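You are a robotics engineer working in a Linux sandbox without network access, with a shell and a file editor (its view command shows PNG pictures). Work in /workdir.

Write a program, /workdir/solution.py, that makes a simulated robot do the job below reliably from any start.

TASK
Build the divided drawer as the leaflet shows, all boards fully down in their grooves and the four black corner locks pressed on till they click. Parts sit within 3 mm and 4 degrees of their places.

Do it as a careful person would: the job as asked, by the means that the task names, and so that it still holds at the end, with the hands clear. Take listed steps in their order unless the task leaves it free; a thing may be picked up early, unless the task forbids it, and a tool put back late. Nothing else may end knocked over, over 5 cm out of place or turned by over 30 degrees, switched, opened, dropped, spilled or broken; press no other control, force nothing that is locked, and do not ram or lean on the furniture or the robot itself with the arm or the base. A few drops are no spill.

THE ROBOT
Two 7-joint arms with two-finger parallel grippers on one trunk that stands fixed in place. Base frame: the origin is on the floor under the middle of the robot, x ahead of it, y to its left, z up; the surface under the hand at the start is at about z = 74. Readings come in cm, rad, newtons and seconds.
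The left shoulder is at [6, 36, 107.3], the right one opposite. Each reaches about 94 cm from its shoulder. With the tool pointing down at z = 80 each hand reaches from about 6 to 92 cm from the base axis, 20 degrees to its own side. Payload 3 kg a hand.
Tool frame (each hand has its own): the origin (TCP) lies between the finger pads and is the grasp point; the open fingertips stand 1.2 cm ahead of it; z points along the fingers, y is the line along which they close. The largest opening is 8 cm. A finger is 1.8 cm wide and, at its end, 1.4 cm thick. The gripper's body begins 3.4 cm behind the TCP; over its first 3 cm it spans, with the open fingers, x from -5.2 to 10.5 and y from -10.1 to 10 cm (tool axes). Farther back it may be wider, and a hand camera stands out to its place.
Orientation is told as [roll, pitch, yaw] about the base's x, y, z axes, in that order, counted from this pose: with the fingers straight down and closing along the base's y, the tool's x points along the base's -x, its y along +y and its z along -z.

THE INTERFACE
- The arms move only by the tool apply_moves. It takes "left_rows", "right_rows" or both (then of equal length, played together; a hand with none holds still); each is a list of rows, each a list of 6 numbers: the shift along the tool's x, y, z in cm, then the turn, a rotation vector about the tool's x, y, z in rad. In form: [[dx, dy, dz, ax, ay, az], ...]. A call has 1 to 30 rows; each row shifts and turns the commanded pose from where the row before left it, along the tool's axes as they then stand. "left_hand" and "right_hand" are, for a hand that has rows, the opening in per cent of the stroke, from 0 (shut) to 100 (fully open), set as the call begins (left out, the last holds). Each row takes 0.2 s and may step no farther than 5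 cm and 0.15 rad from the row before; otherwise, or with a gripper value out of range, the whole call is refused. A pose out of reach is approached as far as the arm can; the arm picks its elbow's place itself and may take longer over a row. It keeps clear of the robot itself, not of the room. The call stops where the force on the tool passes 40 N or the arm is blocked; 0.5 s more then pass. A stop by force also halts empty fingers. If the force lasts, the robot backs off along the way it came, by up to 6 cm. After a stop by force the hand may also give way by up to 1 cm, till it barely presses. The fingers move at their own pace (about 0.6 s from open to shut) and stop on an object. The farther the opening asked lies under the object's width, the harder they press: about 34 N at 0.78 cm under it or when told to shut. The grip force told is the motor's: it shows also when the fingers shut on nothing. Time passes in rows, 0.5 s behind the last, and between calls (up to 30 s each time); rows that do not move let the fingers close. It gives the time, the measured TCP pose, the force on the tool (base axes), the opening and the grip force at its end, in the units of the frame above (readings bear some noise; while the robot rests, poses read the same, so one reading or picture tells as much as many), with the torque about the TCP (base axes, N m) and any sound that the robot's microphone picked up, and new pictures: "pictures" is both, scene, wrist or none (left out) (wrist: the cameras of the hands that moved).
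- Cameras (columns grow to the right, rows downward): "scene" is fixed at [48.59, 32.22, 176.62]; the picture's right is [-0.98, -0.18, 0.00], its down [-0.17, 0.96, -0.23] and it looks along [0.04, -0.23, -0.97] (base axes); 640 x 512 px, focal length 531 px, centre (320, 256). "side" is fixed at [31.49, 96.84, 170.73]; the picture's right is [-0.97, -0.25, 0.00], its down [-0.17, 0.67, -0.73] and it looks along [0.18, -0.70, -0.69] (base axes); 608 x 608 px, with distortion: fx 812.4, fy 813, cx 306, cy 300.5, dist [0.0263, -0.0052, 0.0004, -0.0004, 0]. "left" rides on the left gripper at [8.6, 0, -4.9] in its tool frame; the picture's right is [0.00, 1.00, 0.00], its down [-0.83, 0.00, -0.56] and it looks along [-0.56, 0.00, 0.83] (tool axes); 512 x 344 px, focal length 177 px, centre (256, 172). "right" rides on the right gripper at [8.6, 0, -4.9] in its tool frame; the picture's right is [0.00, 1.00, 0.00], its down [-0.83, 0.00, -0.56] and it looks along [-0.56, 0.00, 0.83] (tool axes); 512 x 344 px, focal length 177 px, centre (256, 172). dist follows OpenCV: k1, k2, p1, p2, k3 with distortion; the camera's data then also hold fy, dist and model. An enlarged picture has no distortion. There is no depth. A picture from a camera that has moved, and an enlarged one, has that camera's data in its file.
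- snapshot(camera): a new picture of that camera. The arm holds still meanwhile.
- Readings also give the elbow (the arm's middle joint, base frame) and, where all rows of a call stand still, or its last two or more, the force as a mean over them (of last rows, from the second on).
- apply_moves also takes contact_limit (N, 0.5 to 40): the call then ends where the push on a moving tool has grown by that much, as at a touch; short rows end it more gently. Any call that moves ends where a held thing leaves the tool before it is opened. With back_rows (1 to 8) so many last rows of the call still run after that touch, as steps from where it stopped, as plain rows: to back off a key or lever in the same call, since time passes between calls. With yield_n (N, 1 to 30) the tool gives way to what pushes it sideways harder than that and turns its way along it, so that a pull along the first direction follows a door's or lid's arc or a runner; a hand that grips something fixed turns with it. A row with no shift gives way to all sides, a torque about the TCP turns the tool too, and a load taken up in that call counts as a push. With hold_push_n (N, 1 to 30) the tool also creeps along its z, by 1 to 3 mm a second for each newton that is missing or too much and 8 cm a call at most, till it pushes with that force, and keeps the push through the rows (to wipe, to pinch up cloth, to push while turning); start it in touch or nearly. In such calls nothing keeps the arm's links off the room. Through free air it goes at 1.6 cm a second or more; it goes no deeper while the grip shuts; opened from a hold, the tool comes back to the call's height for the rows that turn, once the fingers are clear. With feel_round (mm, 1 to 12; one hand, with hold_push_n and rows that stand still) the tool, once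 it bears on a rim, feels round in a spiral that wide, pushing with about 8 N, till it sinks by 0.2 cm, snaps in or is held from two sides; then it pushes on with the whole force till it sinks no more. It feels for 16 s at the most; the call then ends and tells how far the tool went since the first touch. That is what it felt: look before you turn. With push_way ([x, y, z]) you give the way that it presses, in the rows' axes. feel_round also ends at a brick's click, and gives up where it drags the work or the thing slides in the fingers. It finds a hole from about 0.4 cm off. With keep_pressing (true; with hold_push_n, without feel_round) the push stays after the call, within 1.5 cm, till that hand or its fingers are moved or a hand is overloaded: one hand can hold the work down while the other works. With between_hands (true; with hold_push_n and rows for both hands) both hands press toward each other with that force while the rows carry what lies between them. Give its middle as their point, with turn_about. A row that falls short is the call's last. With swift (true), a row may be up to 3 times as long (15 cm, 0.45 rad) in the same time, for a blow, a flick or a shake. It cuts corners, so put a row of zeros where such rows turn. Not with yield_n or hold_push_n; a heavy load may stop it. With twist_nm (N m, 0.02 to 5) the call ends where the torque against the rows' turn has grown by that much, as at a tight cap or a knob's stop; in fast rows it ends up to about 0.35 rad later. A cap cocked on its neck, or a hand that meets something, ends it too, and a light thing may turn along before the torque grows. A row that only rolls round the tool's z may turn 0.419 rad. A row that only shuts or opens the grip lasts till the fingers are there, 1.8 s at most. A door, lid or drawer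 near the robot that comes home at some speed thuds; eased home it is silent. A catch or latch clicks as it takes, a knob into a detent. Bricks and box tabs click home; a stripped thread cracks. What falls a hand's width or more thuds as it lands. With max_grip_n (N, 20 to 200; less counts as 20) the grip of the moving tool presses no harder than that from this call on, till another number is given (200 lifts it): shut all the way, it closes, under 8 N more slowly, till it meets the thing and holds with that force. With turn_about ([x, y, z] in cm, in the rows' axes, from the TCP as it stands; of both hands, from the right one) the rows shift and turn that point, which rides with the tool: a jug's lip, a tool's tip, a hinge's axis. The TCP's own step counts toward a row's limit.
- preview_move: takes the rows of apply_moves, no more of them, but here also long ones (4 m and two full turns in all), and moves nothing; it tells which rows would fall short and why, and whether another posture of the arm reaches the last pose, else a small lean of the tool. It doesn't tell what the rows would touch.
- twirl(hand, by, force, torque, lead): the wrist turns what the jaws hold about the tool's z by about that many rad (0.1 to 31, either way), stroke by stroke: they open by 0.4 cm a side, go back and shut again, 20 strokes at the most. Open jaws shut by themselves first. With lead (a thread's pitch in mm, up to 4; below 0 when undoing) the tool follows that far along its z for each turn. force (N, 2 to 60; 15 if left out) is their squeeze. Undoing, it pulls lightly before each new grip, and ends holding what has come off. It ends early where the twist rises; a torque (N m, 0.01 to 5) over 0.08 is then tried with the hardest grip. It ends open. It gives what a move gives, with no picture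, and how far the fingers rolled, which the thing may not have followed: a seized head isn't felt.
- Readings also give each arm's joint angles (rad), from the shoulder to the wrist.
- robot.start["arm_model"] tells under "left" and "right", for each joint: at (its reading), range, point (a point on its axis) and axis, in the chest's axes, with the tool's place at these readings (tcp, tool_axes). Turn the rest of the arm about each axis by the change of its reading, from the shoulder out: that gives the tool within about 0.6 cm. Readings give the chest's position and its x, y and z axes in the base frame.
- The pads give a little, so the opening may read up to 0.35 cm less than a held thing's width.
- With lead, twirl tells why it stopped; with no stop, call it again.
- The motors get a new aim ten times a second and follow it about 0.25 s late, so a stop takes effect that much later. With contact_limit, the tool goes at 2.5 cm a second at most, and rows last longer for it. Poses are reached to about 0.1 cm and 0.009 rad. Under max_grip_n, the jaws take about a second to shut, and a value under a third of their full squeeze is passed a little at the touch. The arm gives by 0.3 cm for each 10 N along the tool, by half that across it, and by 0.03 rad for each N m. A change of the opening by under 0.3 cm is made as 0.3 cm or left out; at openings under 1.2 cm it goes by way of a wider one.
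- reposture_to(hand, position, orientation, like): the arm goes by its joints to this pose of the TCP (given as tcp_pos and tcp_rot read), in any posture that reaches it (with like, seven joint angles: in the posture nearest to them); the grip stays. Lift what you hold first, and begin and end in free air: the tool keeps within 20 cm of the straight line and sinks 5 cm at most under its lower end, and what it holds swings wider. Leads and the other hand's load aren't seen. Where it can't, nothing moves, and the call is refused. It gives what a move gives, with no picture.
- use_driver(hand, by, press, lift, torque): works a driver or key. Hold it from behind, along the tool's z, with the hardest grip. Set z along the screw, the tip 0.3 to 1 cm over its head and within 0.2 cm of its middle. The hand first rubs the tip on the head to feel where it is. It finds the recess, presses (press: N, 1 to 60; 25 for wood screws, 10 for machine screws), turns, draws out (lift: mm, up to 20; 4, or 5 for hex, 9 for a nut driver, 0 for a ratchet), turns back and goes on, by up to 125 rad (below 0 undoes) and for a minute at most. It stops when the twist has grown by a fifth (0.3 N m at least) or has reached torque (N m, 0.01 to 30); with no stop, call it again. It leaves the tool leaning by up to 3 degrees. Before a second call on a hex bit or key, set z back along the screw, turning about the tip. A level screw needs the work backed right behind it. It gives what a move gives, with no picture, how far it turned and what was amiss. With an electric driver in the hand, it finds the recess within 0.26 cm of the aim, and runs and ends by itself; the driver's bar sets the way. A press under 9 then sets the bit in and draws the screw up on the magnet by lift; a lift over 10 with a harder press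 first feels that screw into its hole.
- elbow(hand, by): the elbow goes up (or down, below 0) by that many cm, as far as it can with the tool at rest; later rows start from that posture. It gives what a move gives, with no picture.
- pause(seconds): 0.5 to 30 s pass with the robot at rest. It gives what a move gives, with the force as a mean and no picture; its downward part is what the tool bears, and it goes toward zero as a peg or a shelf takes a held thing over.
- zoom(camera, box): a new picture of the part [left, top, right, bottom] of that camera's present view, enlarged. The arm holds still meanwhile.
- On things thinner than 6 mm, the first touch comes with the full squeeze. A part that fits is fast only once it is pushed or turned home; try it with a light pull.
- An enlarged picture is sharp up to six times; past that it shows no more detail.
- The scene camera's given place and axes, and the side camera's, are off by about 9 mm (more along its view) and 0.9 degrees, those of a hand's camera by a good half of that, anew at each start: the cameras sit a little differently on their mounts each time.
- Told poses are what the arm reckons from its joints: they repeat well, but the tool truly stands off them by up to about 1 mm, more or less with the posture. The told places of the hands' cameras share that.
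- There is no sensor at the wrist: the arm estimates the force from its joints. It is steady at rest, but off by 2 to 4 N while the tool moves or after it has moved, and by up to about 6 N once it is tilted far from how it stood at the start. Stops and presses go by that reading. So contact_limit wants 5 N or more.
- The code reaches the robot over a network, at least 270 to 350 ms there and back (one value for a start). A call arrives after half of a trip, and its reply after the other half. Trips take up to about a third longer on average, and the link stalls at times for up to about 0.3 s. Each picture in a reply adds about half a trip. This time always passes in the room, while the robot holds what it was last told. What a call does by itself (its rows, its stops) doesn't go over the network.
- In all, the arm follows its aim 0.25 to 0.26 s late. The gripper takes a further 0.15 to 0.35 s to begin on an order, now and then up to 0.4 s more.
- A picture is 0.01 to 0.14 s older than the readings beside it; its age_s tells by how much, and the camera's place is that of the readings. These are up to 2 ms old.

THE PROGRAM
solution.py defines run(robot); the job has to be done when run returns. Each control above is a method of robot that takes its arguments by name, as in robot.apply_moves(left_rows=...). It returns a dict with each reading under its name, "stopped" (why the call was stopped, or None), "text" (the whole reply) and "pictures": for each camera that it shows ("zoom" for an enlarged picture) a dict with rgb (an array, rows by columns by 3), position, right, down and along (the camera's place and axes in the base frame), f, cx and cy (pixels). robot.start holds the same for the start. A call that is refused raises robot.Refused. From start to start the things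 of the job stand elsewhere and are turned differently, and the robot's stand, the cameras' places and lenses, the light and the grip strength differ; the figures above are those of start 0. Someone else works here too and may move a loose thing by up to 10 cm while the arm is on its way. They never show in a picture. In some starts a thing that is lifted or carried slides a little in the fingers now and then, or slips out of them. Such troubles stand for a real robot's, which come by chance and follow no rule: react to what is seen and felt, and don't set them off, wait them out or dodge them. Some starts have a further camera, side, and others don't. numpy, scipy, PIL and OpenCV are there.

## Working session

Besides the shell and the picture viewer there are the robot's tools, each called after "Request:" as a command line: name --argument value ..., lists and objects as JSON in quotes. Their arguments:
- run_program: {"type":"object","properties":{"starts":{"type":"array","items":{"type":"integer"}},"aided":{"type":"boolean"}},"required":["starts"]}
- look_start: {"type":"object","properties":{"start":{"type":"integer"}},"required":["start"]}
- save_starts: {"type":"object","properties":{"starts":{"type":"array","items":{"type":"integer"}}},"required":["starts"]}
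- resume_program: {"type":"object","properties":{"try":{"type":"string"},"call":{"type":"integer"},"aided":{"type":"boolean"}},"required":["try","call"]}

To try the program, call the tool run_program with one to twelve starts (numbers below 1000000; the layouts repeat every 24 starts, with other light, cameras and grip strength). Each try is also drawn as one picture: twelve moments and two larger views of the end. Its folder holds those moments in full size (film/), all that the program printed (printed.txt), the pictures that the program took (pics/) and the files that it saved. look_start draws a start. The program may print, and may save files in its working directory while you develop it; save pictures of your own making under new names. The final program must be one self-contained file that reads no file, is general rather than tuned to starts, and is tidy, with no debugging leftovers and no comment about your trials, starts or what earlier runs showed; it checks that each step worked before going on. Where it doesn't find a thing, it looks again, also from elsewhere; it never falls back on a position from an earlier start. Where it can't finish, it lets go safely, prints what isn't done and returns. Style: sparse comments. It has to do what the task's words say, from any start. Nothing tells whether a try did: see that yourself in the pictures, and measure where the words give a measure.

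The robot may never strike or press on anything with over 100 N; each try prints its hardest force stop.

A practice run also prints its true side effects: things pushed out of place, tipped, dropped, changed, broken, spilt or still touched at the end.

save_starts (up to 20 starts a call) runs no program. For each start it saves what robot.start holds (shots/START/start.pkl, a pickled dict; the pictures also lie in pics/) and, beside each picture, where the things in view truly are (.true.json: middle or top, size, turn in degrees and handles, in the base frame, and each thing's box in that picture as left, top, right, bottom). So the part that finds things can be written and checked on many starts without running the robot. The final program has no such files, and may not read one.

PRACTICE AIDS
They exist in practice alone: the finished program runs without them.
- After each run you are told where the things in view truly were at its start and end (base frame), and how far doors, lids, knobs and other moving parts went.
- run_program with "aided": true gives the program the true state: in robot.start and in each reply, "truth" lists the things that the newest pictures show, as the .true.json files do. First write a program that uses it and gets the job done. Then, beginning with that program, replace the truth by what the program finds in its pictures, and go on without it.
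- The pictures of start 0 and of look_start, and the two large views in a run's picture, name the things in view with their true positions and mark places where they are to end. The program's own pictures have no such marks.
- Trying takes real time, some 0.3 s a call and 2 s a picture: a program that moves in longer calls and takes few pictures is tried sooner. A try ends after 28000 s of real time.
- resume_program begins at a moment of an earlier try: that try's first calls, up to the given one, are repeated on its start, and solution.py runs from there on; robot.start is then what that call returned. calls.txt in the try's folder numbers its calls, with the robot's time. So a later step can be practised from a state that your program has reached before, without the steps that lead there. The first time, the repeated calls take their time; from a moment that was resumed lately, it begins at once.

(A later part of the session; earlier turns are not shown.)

View /workdir/pics/a.png

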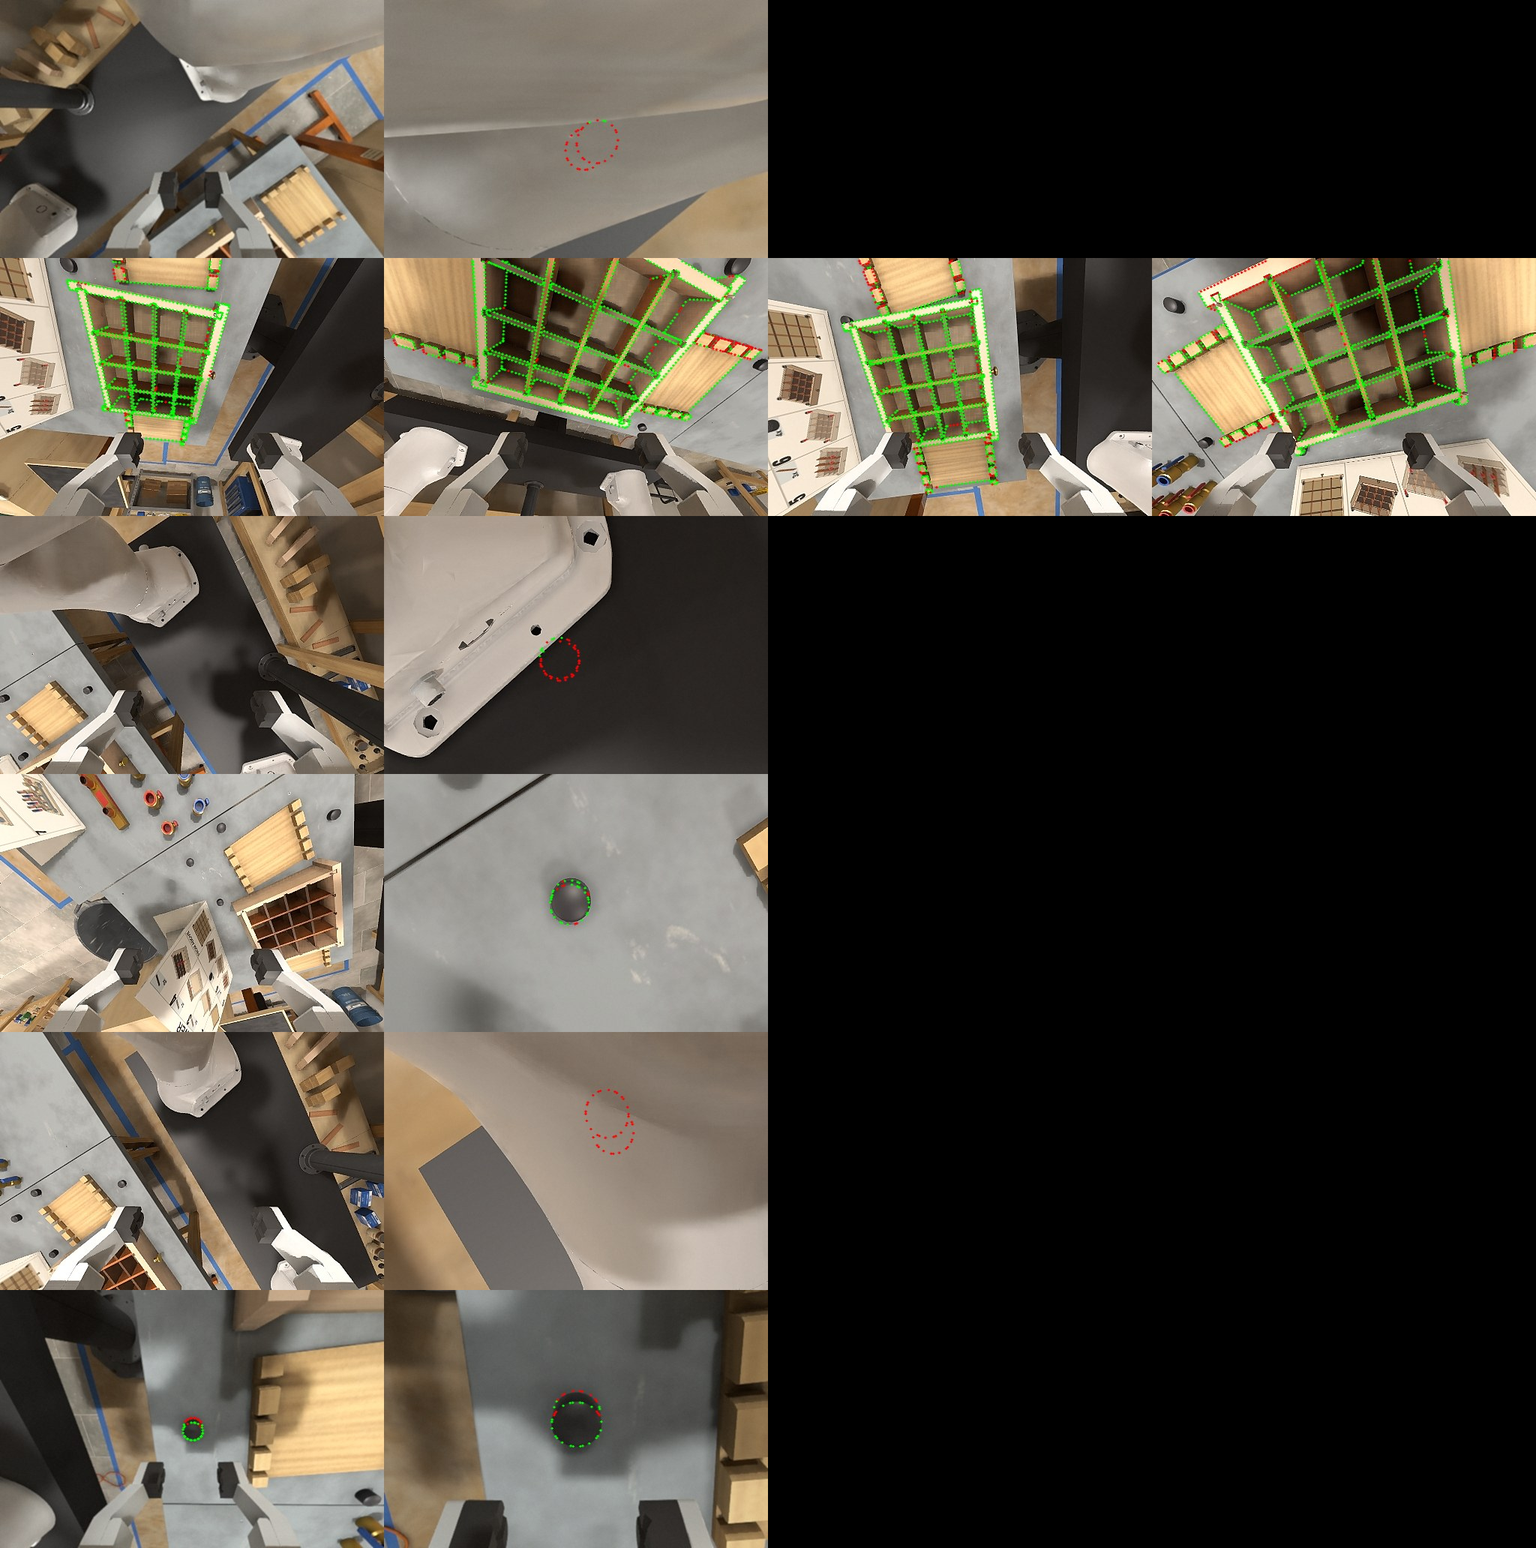

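```bash
cd /workdir; ls; wc -l src/*; cat src/a_geom.py src/b_shapes.py
```

```text
__pycache__
dev
dump.py
pics
runs
shots
solution.py
src
start0
   78 src/a_geom.py
  165 src/b_shapes.py
  304 src/c_vision.py
  144 src/d_arm.py
  249 src/e_bench.py
  129 src/f_boards.py
  242 src/g_locks.py
   11 src/h_run.py
 1322 total
"""Builds the divided drawer: front, back, long dividers, short dividers, corner locks.

Lengths are in cm. Poses are 4x4 matrices in the robot's base frame. The drawer's own frame lies on
the table under the middle of its inside, with x from the front to the back.
"""
import itertools

import cv2
import numpy as np
from scipy import ndimage
from scipy.spatial.transform import Rotation

UP = np.array([0.0, 0.0, 1.0])


class Trouble(Exception):
    """A step could not be done."""


# ---------------------------------------------------------------- poses

def pose(rot=None, pos=(0, 0, 0)):
    T = np.eye(4)
    if rot is not None:
        T[:3, :3] = rot
    T[:3, 3] = pos
    return T


def turn(vector):
    return cv2.Rodrigues(np.array(vector, float))[0]


def planar(x, y, z=0.0, yaw=0.0):
    return pose(turn([0, 0, yaw]), (x, y, z))


def twist(v):
    return pose(turn(v[3:]), v[:3])


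def untwist(T):
    return np.r_[T[:3, 3], Rotation.from_matrix(T[:3, :3]).as_rotvec()]


def inv(T):
    return pose(T[:3, :3].T, -T[:3, :3].T @ T[:3, 3])


def apply(T, points):
    return np.asarray(points, float) @ T[:3, :3].T + T[:3, 3]


def shifted(T, by):
    return pose(T[:3, :3], T[:3, 3] + by)


def raised(T, height):
    return shifted(T, UP * height)


def heading(T):
    return np.arctan2(T[1, 0], T[0, 0])


def levelled(T, z):
    return planar(T[0, 3], T[1, 3], z, heading(T))


def wrap(angle):
    return (angle + np.pi) % (2 * np.pi) - np.pi


def tool_pose(pos, yaw=0.0, tilt=0.0):
    """Fingers down, turned by yaw; a positive tilt raises the camera."""
    return pose(turn([0, 0, yaw]) @ turn([0, tilt, 0]) @ np.diag([-1.0, 1.0, -1.0]), pos)


# ---------------------------------------------------------------- shapes of the parts

class Shape:
    """Sharp edges, for finding a thing in pictures, and boxes that fill it."""

    def __init__(self, edges=(), boxes=()):
        self.edges = np.array(edges, float).reshape(-1, 2, 3)
        self.boxes = np.sort(np.array(boxes, float).reshape(-1, 2, 3), axis=1)
        self._samples = self._skin = None

    def __add__(self, other):
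        return Shape(np.r_[self.edges, other.edges], np.r_[self.boxes, other.boxes])

    def at(self, T):
        return Shape(apply(T, self.edges), apply(T, self.boxes))

    def samples(self):
        """Points along the edges, their directions and their edges' numbers."""
        if self._samples is None:
            span = self.edges[:, 1] - self.edges[:, 0]
            length = np.linalg.norm(span, axis=1)
            count = np.maximum(1, (length / 0.1).astype(int))
            ids = np.repeat(np.arange(len(count)), count)
            along = np.concatenate([(np.arange(n) + 0.5) / n for n in count])
            inner = (np.minimum(along, 1 - along) * length[ids] > 0.1) | (abs(along - 0.5) < 0.26)
            ids, along = ids[inner], along[inner]
            self._samples = self.edges[ids, 0] + span[ids] * along[:, None], span[ids] / length[ids, None], ids
        return self._samples

    def skin(self):
        """Points all over the boxes' faces."""
        if self._skin is None:
            faces = []
            for low, high in self.boxes:
                pitch = 0.7 if (high - low).min() < 5 else 1.2
                grid = np.array(list(itertools.product(*(np.linspace(a, b, int((b - a) / pitch) + 2) for a, b in zip(low, high)))))
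                faces.append(grid[((grid == low) | (grid == high)).any(1)])
            self._skin = np.concatenate(faces)
        return self._skin


def outline(corners, z):
    return [[(*a, z), (*b, z)] for a, b in zip(corners, corners[1:] + corners[:1])]


def uprights(corners, z0, z1):
    return [[(*c, z0), (*c, z1)] for c in corners]


def block(x0, x1, y0, y1, z0, z1):
    corners = [(x0, y0), (x1, y0), (x1, y1), (x0, y1)]
    return Shape(outline(corners, z1) + uprights(corners, z0, z1), [[(x0, y0, z0), (x1, y1, z1)]])


def grooved(x0, x1, plain, face, z0, z1, grooves):
    """An upright board along x, with grooves (middle, width, mouth, foot, depth) in its face at y = face."""
    inward = np.sign(plain - face)
    top, lips, boxes, start = [(x0, plain), (x0, face)], [], [], x0
    for middle, width, mouth, foot, depth in sorted(grooves):
        y = face + inward * depth
        top += [(middle - mouth / 2, face), (middle - foot / 2, y), (middle + foot / 2, y), (middle + mouth / 2, face)]
        lips += [(middle - width / 2, face), (middle + width / 2, face)]
        boxes += [[(start, plain, z0), (middle - width / 2, face, z1)],
                  [(middle - width, plain, z0), (middle + width, y, z1)]]
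        start = middle + width / 2
    top += [(x1, face), (x1, plain)]
    boxes.append([(start, plain, z0), (x1, face, z1)])
    ends = [(x0, plain), (x0, face), (x1, face), (x1, plain)]
    return Shape(outline(top, z1) + uprights(lips, z0 + 0.3, z1 - 0.4) + uprights(ends, z0 + 0.3, z1), boxes)


TABLE = 74.0
FLOOR, RIM, STUD_TOP = 0.8, 6.2, 6.9
CROSSINGS, LANES = (-5.6, 0.0, 5.6), (-6.6, 0.0, 6.6)
STUDS = ((11.8, 14.05), (11.8, -14.05), (-10.8, 13.8), (-10.8, -13.8))
LOCK_RADIUS, LOCK_HEIGHT = 1.1, 1.3


def narrow_grooves(places):
    return [(x, 0.7, 0.94, 0.94, 0.4) for x in places]


def base_shape():
    shape = Shape([[(x, -13.2, FLOOR), (x, 13.2, FLOOR)] for x in (-11.2, 13.6)],
                  [[(-11.2, -13.2, 0), (13.6, 13.2, FLOOR)]])
    for s in (-1, 1):
        shape += grooved(-11.2, 13.6, s * 14.4, s * 13.2, 0, RIM, narrow_grooves(CROSSINGS) + [(11.8, 1.3, 1.54, 1.54, 0.4)])
        stops = (-11.2, -5.95, -5.25, -0.35, 0.35, 5.25, 5.95, 11.15, 12.45, 13.6)
        shape += Shape([[(a, s * 13.2, FLOOR), (b, s * 13.2, FLOOR)] for a, b in zip(stops[::2], stops[1::2])])
        y = s * 13.8
        tail = [(-11.2, y - 0.25), (-12.1, y - 0.55), (-12.1, y + 0.55), (-11.2, y + 0.25)]
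        shape += Shape(uprights(tail[1:3], 0.3, RIM - 0.4), [[(-12.1, y - 0.3, 0), (-11.2, y + 0.3, RIM - 0.3)]])
    return shape + Shape(boxes=[[(x - 0.2, y - 0.2, RIM), (x + 0.2, y + 0.2, STUD_TOP)] for x, y in STUDS])


def long_divider_shape():
    shape = Shape(boxes=[[(-13.5, -0.3, 0), (13.5, 0.3, 2.3)]])
    stops = [-13.5] + [x + d for x in LANES for d in (-0.35, 0.35)] + [13.5]
    for a, b in zip(stops[::2], stops[1::2]):
        left, right = a + 0.12 * (a > -13), b - 0.12 * (b < 13)
        shape += Shape(outline([(left, -0.3), (right, -0.3), (right, 0.3), (left, 0.3)], 4.6)
                       + uprights([(a, -0.3), (b, -0.3), (b, 0.3), (a, 0.3)], 2.3, 4.3),
                       [[(a, -0.3, 0), (b, 0.3, 4.6)]])
    return shape


class Kind:
    """A sort of board. Its frame lies at the middle of its foot, with x along it."""

    def __init__(self, name, size, shape, holds, reversible):
        self.name, self.shape, self.holds, self.reversible = name, shape, holds, reversible
        self.length, self.thickness, self.height = size


BASE = base_shape()
FRONT = Kind("front", (31.2, 1.8, 6.2), grooved(
    -15.6, 15.6, 0.9, -0.9, 0, 6.2, narrow_grooves(LANES) + [(x, 0.6, 0.6, 1.25, 0.95) for x in (-13.8, 13.8)])
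    + Shape(boxes=[[(-0.9, 0.9, 2.2), (0.9, 2.8, 4.0)]]), (4.9, -3.3, -4.9), False)
BACK = Kind("back", (27.0, 1.2, 5.4), grooved(-13.5, 13.5, -0.6, 0.6, 0, 5.4, narrow_grooves(LANES)),
            (4.9, -3.3, -4.9, -8.5), False)
LONG = Kind("long divider", (27.0, 0.6, 4.6), long_divider_shape(), (4.7, -2.8, -4.7), True)
SHORT = Kind("short divider", (23.0, 0.6, 4.6), block(-11.5, 11.5, -0.3, 0.3, 0, 4.6), (2.8, -2.8), True)

SEATS = ([(FRONT, planar(-12.1, 0, 0, np.pi / 2)), (BACK, planar(11.8, 0, FLOOR, np.pi / 2))]
         + [(LONG, planar(x, 0, FLOOR, np.pi / 2)) for x in CROSSINGS] + [(SHORT, planar(0, y, FLOOR)) for y in LANES])

SHELF = 0.5
HOLDERS = ((((FRONT, 5.85), (BACK, 1.15), (LONG, -2.55), (LONG, -5.95)), 10.9, 8.1),
           (((LONG, 5.25), (SHORT, 1.75), (SHORT, -1.75), (SHORT, -5.25)), 9.4, 7.45))


def holder_shape(slots, half_x, half_y):
    shape = block(-half_x, half_x, -half_y, half_y, 0, SHELF)
    stops = [-half_y] + sorted(y + s * (kind.thickness / 2 + 0.05) for kind, y in slots for s in (-1, 1)) + [half_y]
    for s in (-1, 1):
        for a, b in zip(stops[::2], stops[1::2]):
            comb = block(s * (half_x - 1.8), s * half_x, a, b, SHELF, 1.9)
            shape += Shape(comb.edges[:4], comb.boxes)
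    return shape


def lock_shape():
    ring = [(LOCK_RADIUS * np.cos(a), LOCK_RADIUS * np.sin(a)) for a in np.arange(16) * np.pi / 8]
    return Shape(outline(ring, LOCK_HEIGHT) + outline(ring, 0.02),
                 [[(-x * 0.97, -y * 0.97, 0), (x * 0.97, y * 0.97, LOCK_HEIGHT)] for x, y in ring[1:4]])


def leaflet_shape():
    corners = [(-9.6, -21, 0.7), (-9.6, 21, 0.7), (5.25, 21, 26.4), (5.25, -21, 26.4)]
    return Shape(list(zip(corners, corners[1:] + corners[:1])),
                 [[(-9.6 + 0.578 * z, -21, z), (9.6, 21, z + 1.5)] for z in np.arange(0, 26, 1.5)])


PALM = Shape(boxes=[[(-3.2, -10.2, -9.0), (3.2, 10.2, -3.4)], [(-5.2, -1.6, -8.5), (-2.7, 1.6, -3.4)],
                    [(7.4, -1.5, -7.5), (10.6, 1.5, -3.4)], [(-4.5, -4.5, -22.0), (4.5, 4.5, -9.0)]])
LOCK, LEAFLET = lock_shape(), leaflet_shape()


def fingers(gap, margin=0.0):
    parts = ((0.9, 0, 1.4, -0.9, 1.2), (1.0, 0, 2.1, -2.0, -0.9), (1.1, 0.2, 2.8, -3.4, -2.0))
    boxes = Shape(boxes=[[(-x, s * (gap / 2 + inner), z0), (x, s * (gap / 2 + outer), z1)]
                         for x, inner, outer, z0, z1 in parts for s in (-1, 1)]).boxes
    return Shape(boxes=boxes + [[-margin], [margin]])
```

```bash
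cd /workdir; cat src/c_vision.py
```

```text
# ---------------------------------------------------------------- fitting shapes to pictures

SLANTS = 12


class Lens:
    """How a camera truly sits against its told place."""

    def __init__(self, shift, angle):
        self.T = np.eye(4)
        self.home = np.eye(4)
        self.sigma = np.repeat([shift, angle], 3)


class Body:
    """A shape at a pose; sigma tells how far each of its six freedoms may lie from where it began."""

    def __init__(self, shape, T, sigma=None):
        self.shape, self.T, self.home = shape, T.copy(), T.copy()
        self.sigma = None if sigma is None else np.array(sigma, float)


class View:
    def __init__(self, picture, lens, blockers=()):
        self.rgb = np.asarray(picture["rgb"])
        self.f, self.cx, self.cy = picture["f"], picture["cx"] - 0.5, picture["cy"] - 0.5
        if picture.get("dist") is not None:
            K = np.array([[self.f, 0, self.cx], [0, picture.get("fy", self.f), self.cy], [0, 0, 1]])
            plain = np.array([[self.f, 0, self.cx], [0, self.f, self.cy], [0, 0, 1]])
            self.rgb = cv2.undistort(self.rgb, K, np.array(picture["dist"], float), None, plain)
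        self.height, self.width = self.rgb.shape[:2]
        self.tone = cv2.GaussianBlur(np.log(self.rgb.astype(np.float32) + 40), (0, 0), 0.7)
        axes = np.array([picture["right"], picture["down"], picture["along"]]).T
        self.told = pose(Rotation.from_matrix(axes).as_matrix(), picture["position"])
        self.lens, self.blockers = lens, list(blockers)
        self._distances = None

    @property
    def T(self):
        return self.told @ self.lens.T

    def project(self, points):
        q = apply(inv(self.T), points)
        depth = np.maximum(q[..., 2:], 1e-3)
        return q[..., :2] / depth * self.f + (self.cx, self.cy), q

    def shows(self, points, border=3):
        uv, q = self.project(points)
        return ((q[..., 2] > 1) & (uv[..., 0] > border) & (uv[..., 0] < self.width - 1 - border)
                & (uv[..., 1] > border) & (uv[..., 1] < self.height - 1 - border))

    def onto(self, uv, z):
        """Where the rays through these pixels meet the level z."""
        uv = np.asarray(uv, float)
        rays = np.concatenate([(uv - (self.cx, self.cy)) / self.f, np.ones(uv.shape[:-1] + (1,))], -1) @ self.T[:3, :3].T
        return self.T[:3, 3] + rays * ((z - self.T[2, 3]) / rays[..., 2:])

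    def sample(self, uv, image=None):
        uv = np.asarray(uv, np.float32)
        flat = uv.reshape(-1, 2)
        grid = np.pad(flat, ((0, -len(flat) % 1024), (0, 0))).reshape(-1, 1024, 2)
        out = cv2.remap(self.tone if image is None else image, grid, None, cv2.INTER_LINEAR, borderMode=cv2.BORDER_REPLICATE)
        return out.reshape(grid.shape[0] * 1024, -1)[:len(flat)].reshape(uv.shape[:-1] + (-1,))

    def nearness(self, radius):
        """For each slant and pixel: how near an edge of that slant lies, less what clutter would give."""
        if self._distances is None:
            grey = self.tone.mean(2, keepdims=True)
            layers = np.concatenate([grey, 1.7 * (self.tone - grey)], 2)
            gx, gy = (cv2.Sobel(layers, cv2.CV_32F, k, 1 - k, scale=0.125) for k in (1, 0))
            xx, xy, yy = (gx * gx).sum(2), (gx * gy).sum(2), (gy * gy).sum(2)
            strength = np.sqrt(np.hypot(xx - yy, 2 * xy))
            slant = np.arctan2(2 * xy, xx - yy) / 2
            pixels = np.stack(np.meshgrid(np.arange(self.width), np.arange(self.height)), -1)
            across = np.stack([np.cos(slant), np.sin(slant)], -1)
            ridge = strength > max(0.025, 3 * np.median(strength))
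            for side in (-1, 1):
                ridge &= strength >= self.sample(pixels + side * across, strength)[..., 0]
            self._distances = np.array([
                cv2.distanceTransform(np.uint8(~ridge | (abs(wrap(2 * slant - 2 * np.pi * k / SLANTS)) > 6.0 / SLANTS)),
                                      cv2.DIST_L2, 3) for k in range(SLANTS)], np.float16)
        near = np.maximum(0, 1 - (np.minimum(self._distances, 200).astype(np.float32) / radius) ** 2)
        near -= 0.7 * near.mean(0)
        near[:, (0, -1), :] = near[:, :, (0, -1)] = 0
        return near


def hidden(points, eye, bodies):
    covered = np.zeros(len(points), bool)
    for body in bodies:
        if not len(body.shape.boxes) or not len(points):
            continue
        back = inv(body.T)
        p = apply(back, points).astype(np.float32)
        ray = apply(back, eye).astype(np.float32) - p
        ray[abs(ray) < 1e-6] = 1e-6
        boxes = (body.shape.boxes + [[0.02], [-0.02]]).astype(np.float32)
        enter, leave = np.float32(0), np.float32(1)
        for k in range(3):
            a, b = ((boxes[None, :, side, k] - p[:, k, None]) / ray[:, k, None] for side in (0, 1))
            enter, leave = np.maximum(enter, np.minimum(a, b)), np.minimum(leave, np.maximum(a, b))
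        covered |= (enter < leave).any(1)
    return covered


class Marks:
    """The points on a body's edges that a view shows."""

    def __init__(self, view, body, others=(), spacing=5.0):
        self.view, self.body = view, body
        points, along, ids = body.shape.samples()
        world = apply(body.T, points)
        keep = np.flatnonzero(view.shows(world))
        if len(keep):
            uv = view.project(world[keep])[0]
            step = np.r_[0, np.minimum(np.linalg.norm(np.diff(uv, axis=0), axis=1), spacing)]
            cell = np.cumsum(step) // spacing + ids[keep] * 1e6
            first = np.flatnonzero(np.r_[True, np.diff(cell) != 0])
            keep = keep[(first + np.r_[first[1:], len(keep)] - 1) // 2]
            ahead = view.project(apply(body.T, points[keep] + along[keep] * 0.1))[0] - view.project(world[keep])[0]
            length = np.linalg.norm(np.diff(body.shape.edges, axis=1)[ids[keep], 0], axis=1)
            keep = keep[np.linalg.norm(ahead, axis=1) * length * 10 > 3.5]
            keep = keep[~hidden(world[keep], view.T[:3, 3], [body, *others, *view.blockers])]
        self.points, self.along, self.ids = points[keep], along[keep], ids[keep]

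    def __len__(self):
        return len(self.points)

    def place(self, T=None):
        """Pixels, normals in the picture and camera coordinates."""
        T = self.body.T if T is None else T
        uv, q = self.view.project(apply(T, self.points))
        d = self.view.project(apply(T, self.points + self.along * 0.02))[0] - uv
        d /= np.linalg.norm(d, axis=1, keepdims=True) + 1e-9
        return uv, np.c_[-d[:, 1], d[:, 0]], q

    def profiles(self, reach):
        """Edge strength across each mark, in steps of half a pixel out to reach pixels."""
        uv, normal, _ = self.place()
        offsets = np.arange(-2 * reach - 2, 2 * reach + 3) / 2
        tangent = np.c_[normal[:, 1], -normal[:, 0]]
        line = uv[:, None] + normal[:, None] * offsets[:, None]
        strip = sum(self.view.sample(line + k * tangent[:, None]) for k in (-1.4, 0, 1.4)) / 3
        slope = (strip[:, 3:-1] - strip[:, 1:-3]) + (strip[:, 4:] - strip[:, :-4]) / 2
        grey = slope.mean(2, keepdims=True)
        return np.sqrt(grey[..., 0] ** 2 + 3 * ((slope - grey) ** 2).sum(2)) / 2

    def match(self, reach):
        """Finds the likeliest edge near each mark."""
        uv, self.normal, _ = self.place()
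        self.reach, width = reach, int(np.ceil(reach)) + 1
        strength = self.profiles(width)
        offsets = np.arange(-2 * width + 1, 2 * width) / 2
        before, here, after = strength[:, :-2], strength[:, 1:-1], strength[:, 2:]
        peak = (here >= before) & (here > after) & (here > 0.012) & (abs(offsets) <= reach)
        merit = peak * here / (here + 0.05) * np.exp(-0.5 * (offsets / (0.6 * reach)) ** 2)
        rows, best = np.arange(len(uv)), merit.argmax(1)
        a, b, c = before[rows, best], here[rows, best], after[rows, best]
        offset = offsets[best] + 0.25 * (a - c) / np.minimum(a - 2 * b + c, -1e-9)
        found = merit[rows, best] > 0
        self.weight = found * b / (b + 0.03)
        self.found = uv + self.normal * np.where(found, offset, 0)[:, None]

    def residuals(self):
        uv, _, q = self.place()
        pull = self.view.f / q[:, 2:] * np.c_[self.normal, -(self.normal * q[:, :2]).sum(1) / q[:, 2]]
        own = pull @ (self.view.T[:3, :3].T @ self.body.T[:3, :3])
        return (((uv - self.found) * self.normal).sum(1),
                np.c_[own, np.cross(self.points, own)], -np.c_[pull, np.cross(q, pull)])

    def support(self, within=1.0):
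        """How well each mark lies on an edge, from 0 to 1."""
        self.match(3.0)
        return self.weight * np.exp(-0.5 * (self.residuals()[0] / within) ** 2)


def mark(views, bodies, others=()):
    marks = [Marks(v, b, [o for o in [*bodies, *others] if o is not b]) for v in views for b in bodies]
    return [m for m in marks if len(m)]


def settle(marks, free):
    """Moves the free bodies and lenses so that the marks fall on the edges matched to them."""
    slot = {id(thing): slice(6 * i, 6 * i + 6) for i, thing in enumerate(free)}
    for _ in range(3):
        H, g = np.zeros((6 * len(free),) * 2), np.zeros(6 * len(free))
        for thing in free:
            s = slot[id(thing)]
            H[s, s] += np.diag(thing.sigma ** -2.0)
            g[s] += untwist(inv(thing.home) @ thing.T) / thing.sigma ** 2
        for m in marks:
            r, by_body, by_lens = m.residuals()
            J = np.zeros((len(r), len(g)))
            for thing, part in ((m.body, by_body), (m.view.lens, by_lens)):
                if id(thing) in slot:
                    J[:, slot[id(thing)]] = part
            w = m.weight / (1 + (r / (0.35 * m.reach)) ** 2) ** 2 / (0.3 + 0.05 * np.bincount(m.ids)[m.ids])
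            H += J.T @ (J * w[:, None])
            g += J.T @ (w * r)
        step = -np.linalg.solve(H, g)
        for thing in free:
            thing.T = thing.T @ twist(step[slot[id(thing)]])
    spread = np.sqrt(np.diag(np.linalg.inv(H)))
    for thing in free:
        thing.spread = spread[slot[id(thing)]]


def fit(views, bodies, others=(), lenses=(), reach=(0.3, 0.2, 0.12, 0.06)):
    """Draws bodies and lenses onto the edges within each reach in turn. Returns how well they then agree."""
    marks = []
    for stage, width in enumerate(reach):
        if stage % 2 == 0:
            marks = mark(views, bodies, others)
        if not marks:
            return 0.0
        for m in marks:
            m.match(float(np.clip(width * m.view.f / np.median(m.place()[2][:, 2]), 1.5, 40)))
        settle(marks, [b for b in bodies if b.sigma is not None] + list(lenses))
    return agreement(marks)


def agreement(marks):
    if not marks:
        return 0.0
    support = np.concatenate([m.support(max(0.8, m.view.f / 600)) for m in marks])
    return float(support.sum() / (len(support) + 10))


def span(half, step):
    return np.arange(-round(half / step), round(half / step) + 1) * step


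def search(views, shape, frames, grid, grain, count=1):
    """The likeliest poses of a shape among the frames, each shifted over a grid (x, y, z) in the middle one's axes."""
    points, along, _ = shape.samples()
    level = np.flatnonzero(abs(along[:, 2]) < 0.95)
    level = level[np.linspace(0, len(level) - 1, min(len(level), int(200 / grain ** 0.7))).astype(int)]
    middle = frames[len(frames) // 2]
    shifts = np.array(list(itertools.product(*grid))) @ middle[:3, :3].T
    score = np.zeros((len(frames), len(shifts)), np.float32)
    for view in views:
        back = inv(view.T)
        moves = (shifts @ back[:3, :3].T).astype(np.float32)
        field = view.nearness(max(1.5, 1.3 * grain * view.f / np.linalg.norm(view.T[:3, 3] - middle[:3, 3])))
        for k, T in enumerate(frames):
            seen = back @ T
            p, d = apply(seen, points[level]).astype(np.float32), (along[level] @ seen[:3, :3].T).astype(np.float32)
            depth = np.maximum(p[:, 2] + moves[:, 2:], 0.1)
            x, y = (p[:, 0] + moves[:, :1]) / depth, (p[:, 1] + moves[:, 1:2]) / depth
            slant = np.arctan2(x * d[:, 2] - d[:, 0], d[:, 1] - y * d[:, 2])
            bins = np.rint(slant * (SLANTS / np.pi)).astype(np.int32) % SLANTS
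            u = np.clip(x * view.f + (view.cx + 0.5), 0, view.width - 1).astype(np.int32)
            v = np.clip(y * view.f + (view.cy + 0.5), 0, view.height - 1).astype(np.int32)
            score[k] += field[bins, v, u].mean(1)
    cube = score.reshape([len(frames)] + [len(g) for g in grid])
    peaks = np.argwhere((cube >= ndimage.maximum_filter(cube, 5)).reshape(score.shape))
    peaks = peaks[np.argsort(-score[tuple(peaks.T)])[:count]]
    return [shifted(frames[k], shifts[i]) for k, i in peaks]


def turned(T, half, step):
    return [T @ planar(0, 0, 0, a) for a in span(half, step)]


def home_in(views, shape, T, others=(), within=1.5, depth=0.0):
    """Fits a shape that stands on the table near T. Returns how well it agrees, and its pose."""
    T = search(views, shape, turned(T, 0.07, 0.0175), (span(within, 0.3), span(within, 0.3), span(depth, 0.6)), 0.3)[0]
    body = Body(shape, T, [1, 1, 0.1 + depth, 0.003 + 0.01 * depth, 0.003 + 0.01 * depth, 0.05])
    return fit(views, [body], others, reach=(0.4, 0.3, 0.15, 0.08)), body.T


def locate(views, shape, T, within, angle, others=(), depth=0.0, count=4):
    """Looks for a shape on the table round T. Returns (agreement, pose) pairs, the best first."""
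    grain = 0.8 if max(within) < 20 else 1.2
    rough = search(views, shape, turned(T, angle, grain / 12), (span(within[0], grain), span(within[1], grain), [0]), grain, count)
    return sorted((home_in(views, shape, guess, others, depth=depth) for guess in rough), key=lambda found: -found[0])


def calibrate(views, body, lens):
    """Finds how a camera sits, and the body's place with it if that is free, from views of the body."""
    marks = []
    for view in views:
        m = Marks(view, Body(body.shape, home_in([view], body.shape, body.T, within=3.0, depth=1.8)[1]))
        if len(m):
            m.match(2.0)
            m.body, m.reach = body, 100
            marks.append(m)
    settle(marks, [lens] + [body] * (body.sigma is not None))
    return fit(views, [body], lenses=[lens], reach=(0.5, 0.4, 0.3, 0.2, 0.12, 0.06))


def clearance(points, bodies):
    """The least distance from the points to the bodies; below zero inside one."""
    least = 5.0
    for body in bodies:
        low, high = body.shape.boxes[:, 0], body.shape.boxes[:, 1]
        p = apply(inv(body.T), points)
        p = p[((p > low.min(0) - least) & (p < high.max(0) + least)).all(1)][:, None]
        if len(p):
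            out = np.maximum(low - p, p - high)
            least = min(least, (np.linalg.norm(np.maximum(out, 0), axis=2) + np.minimum(out.max(2), 0)).min())
    return least
```

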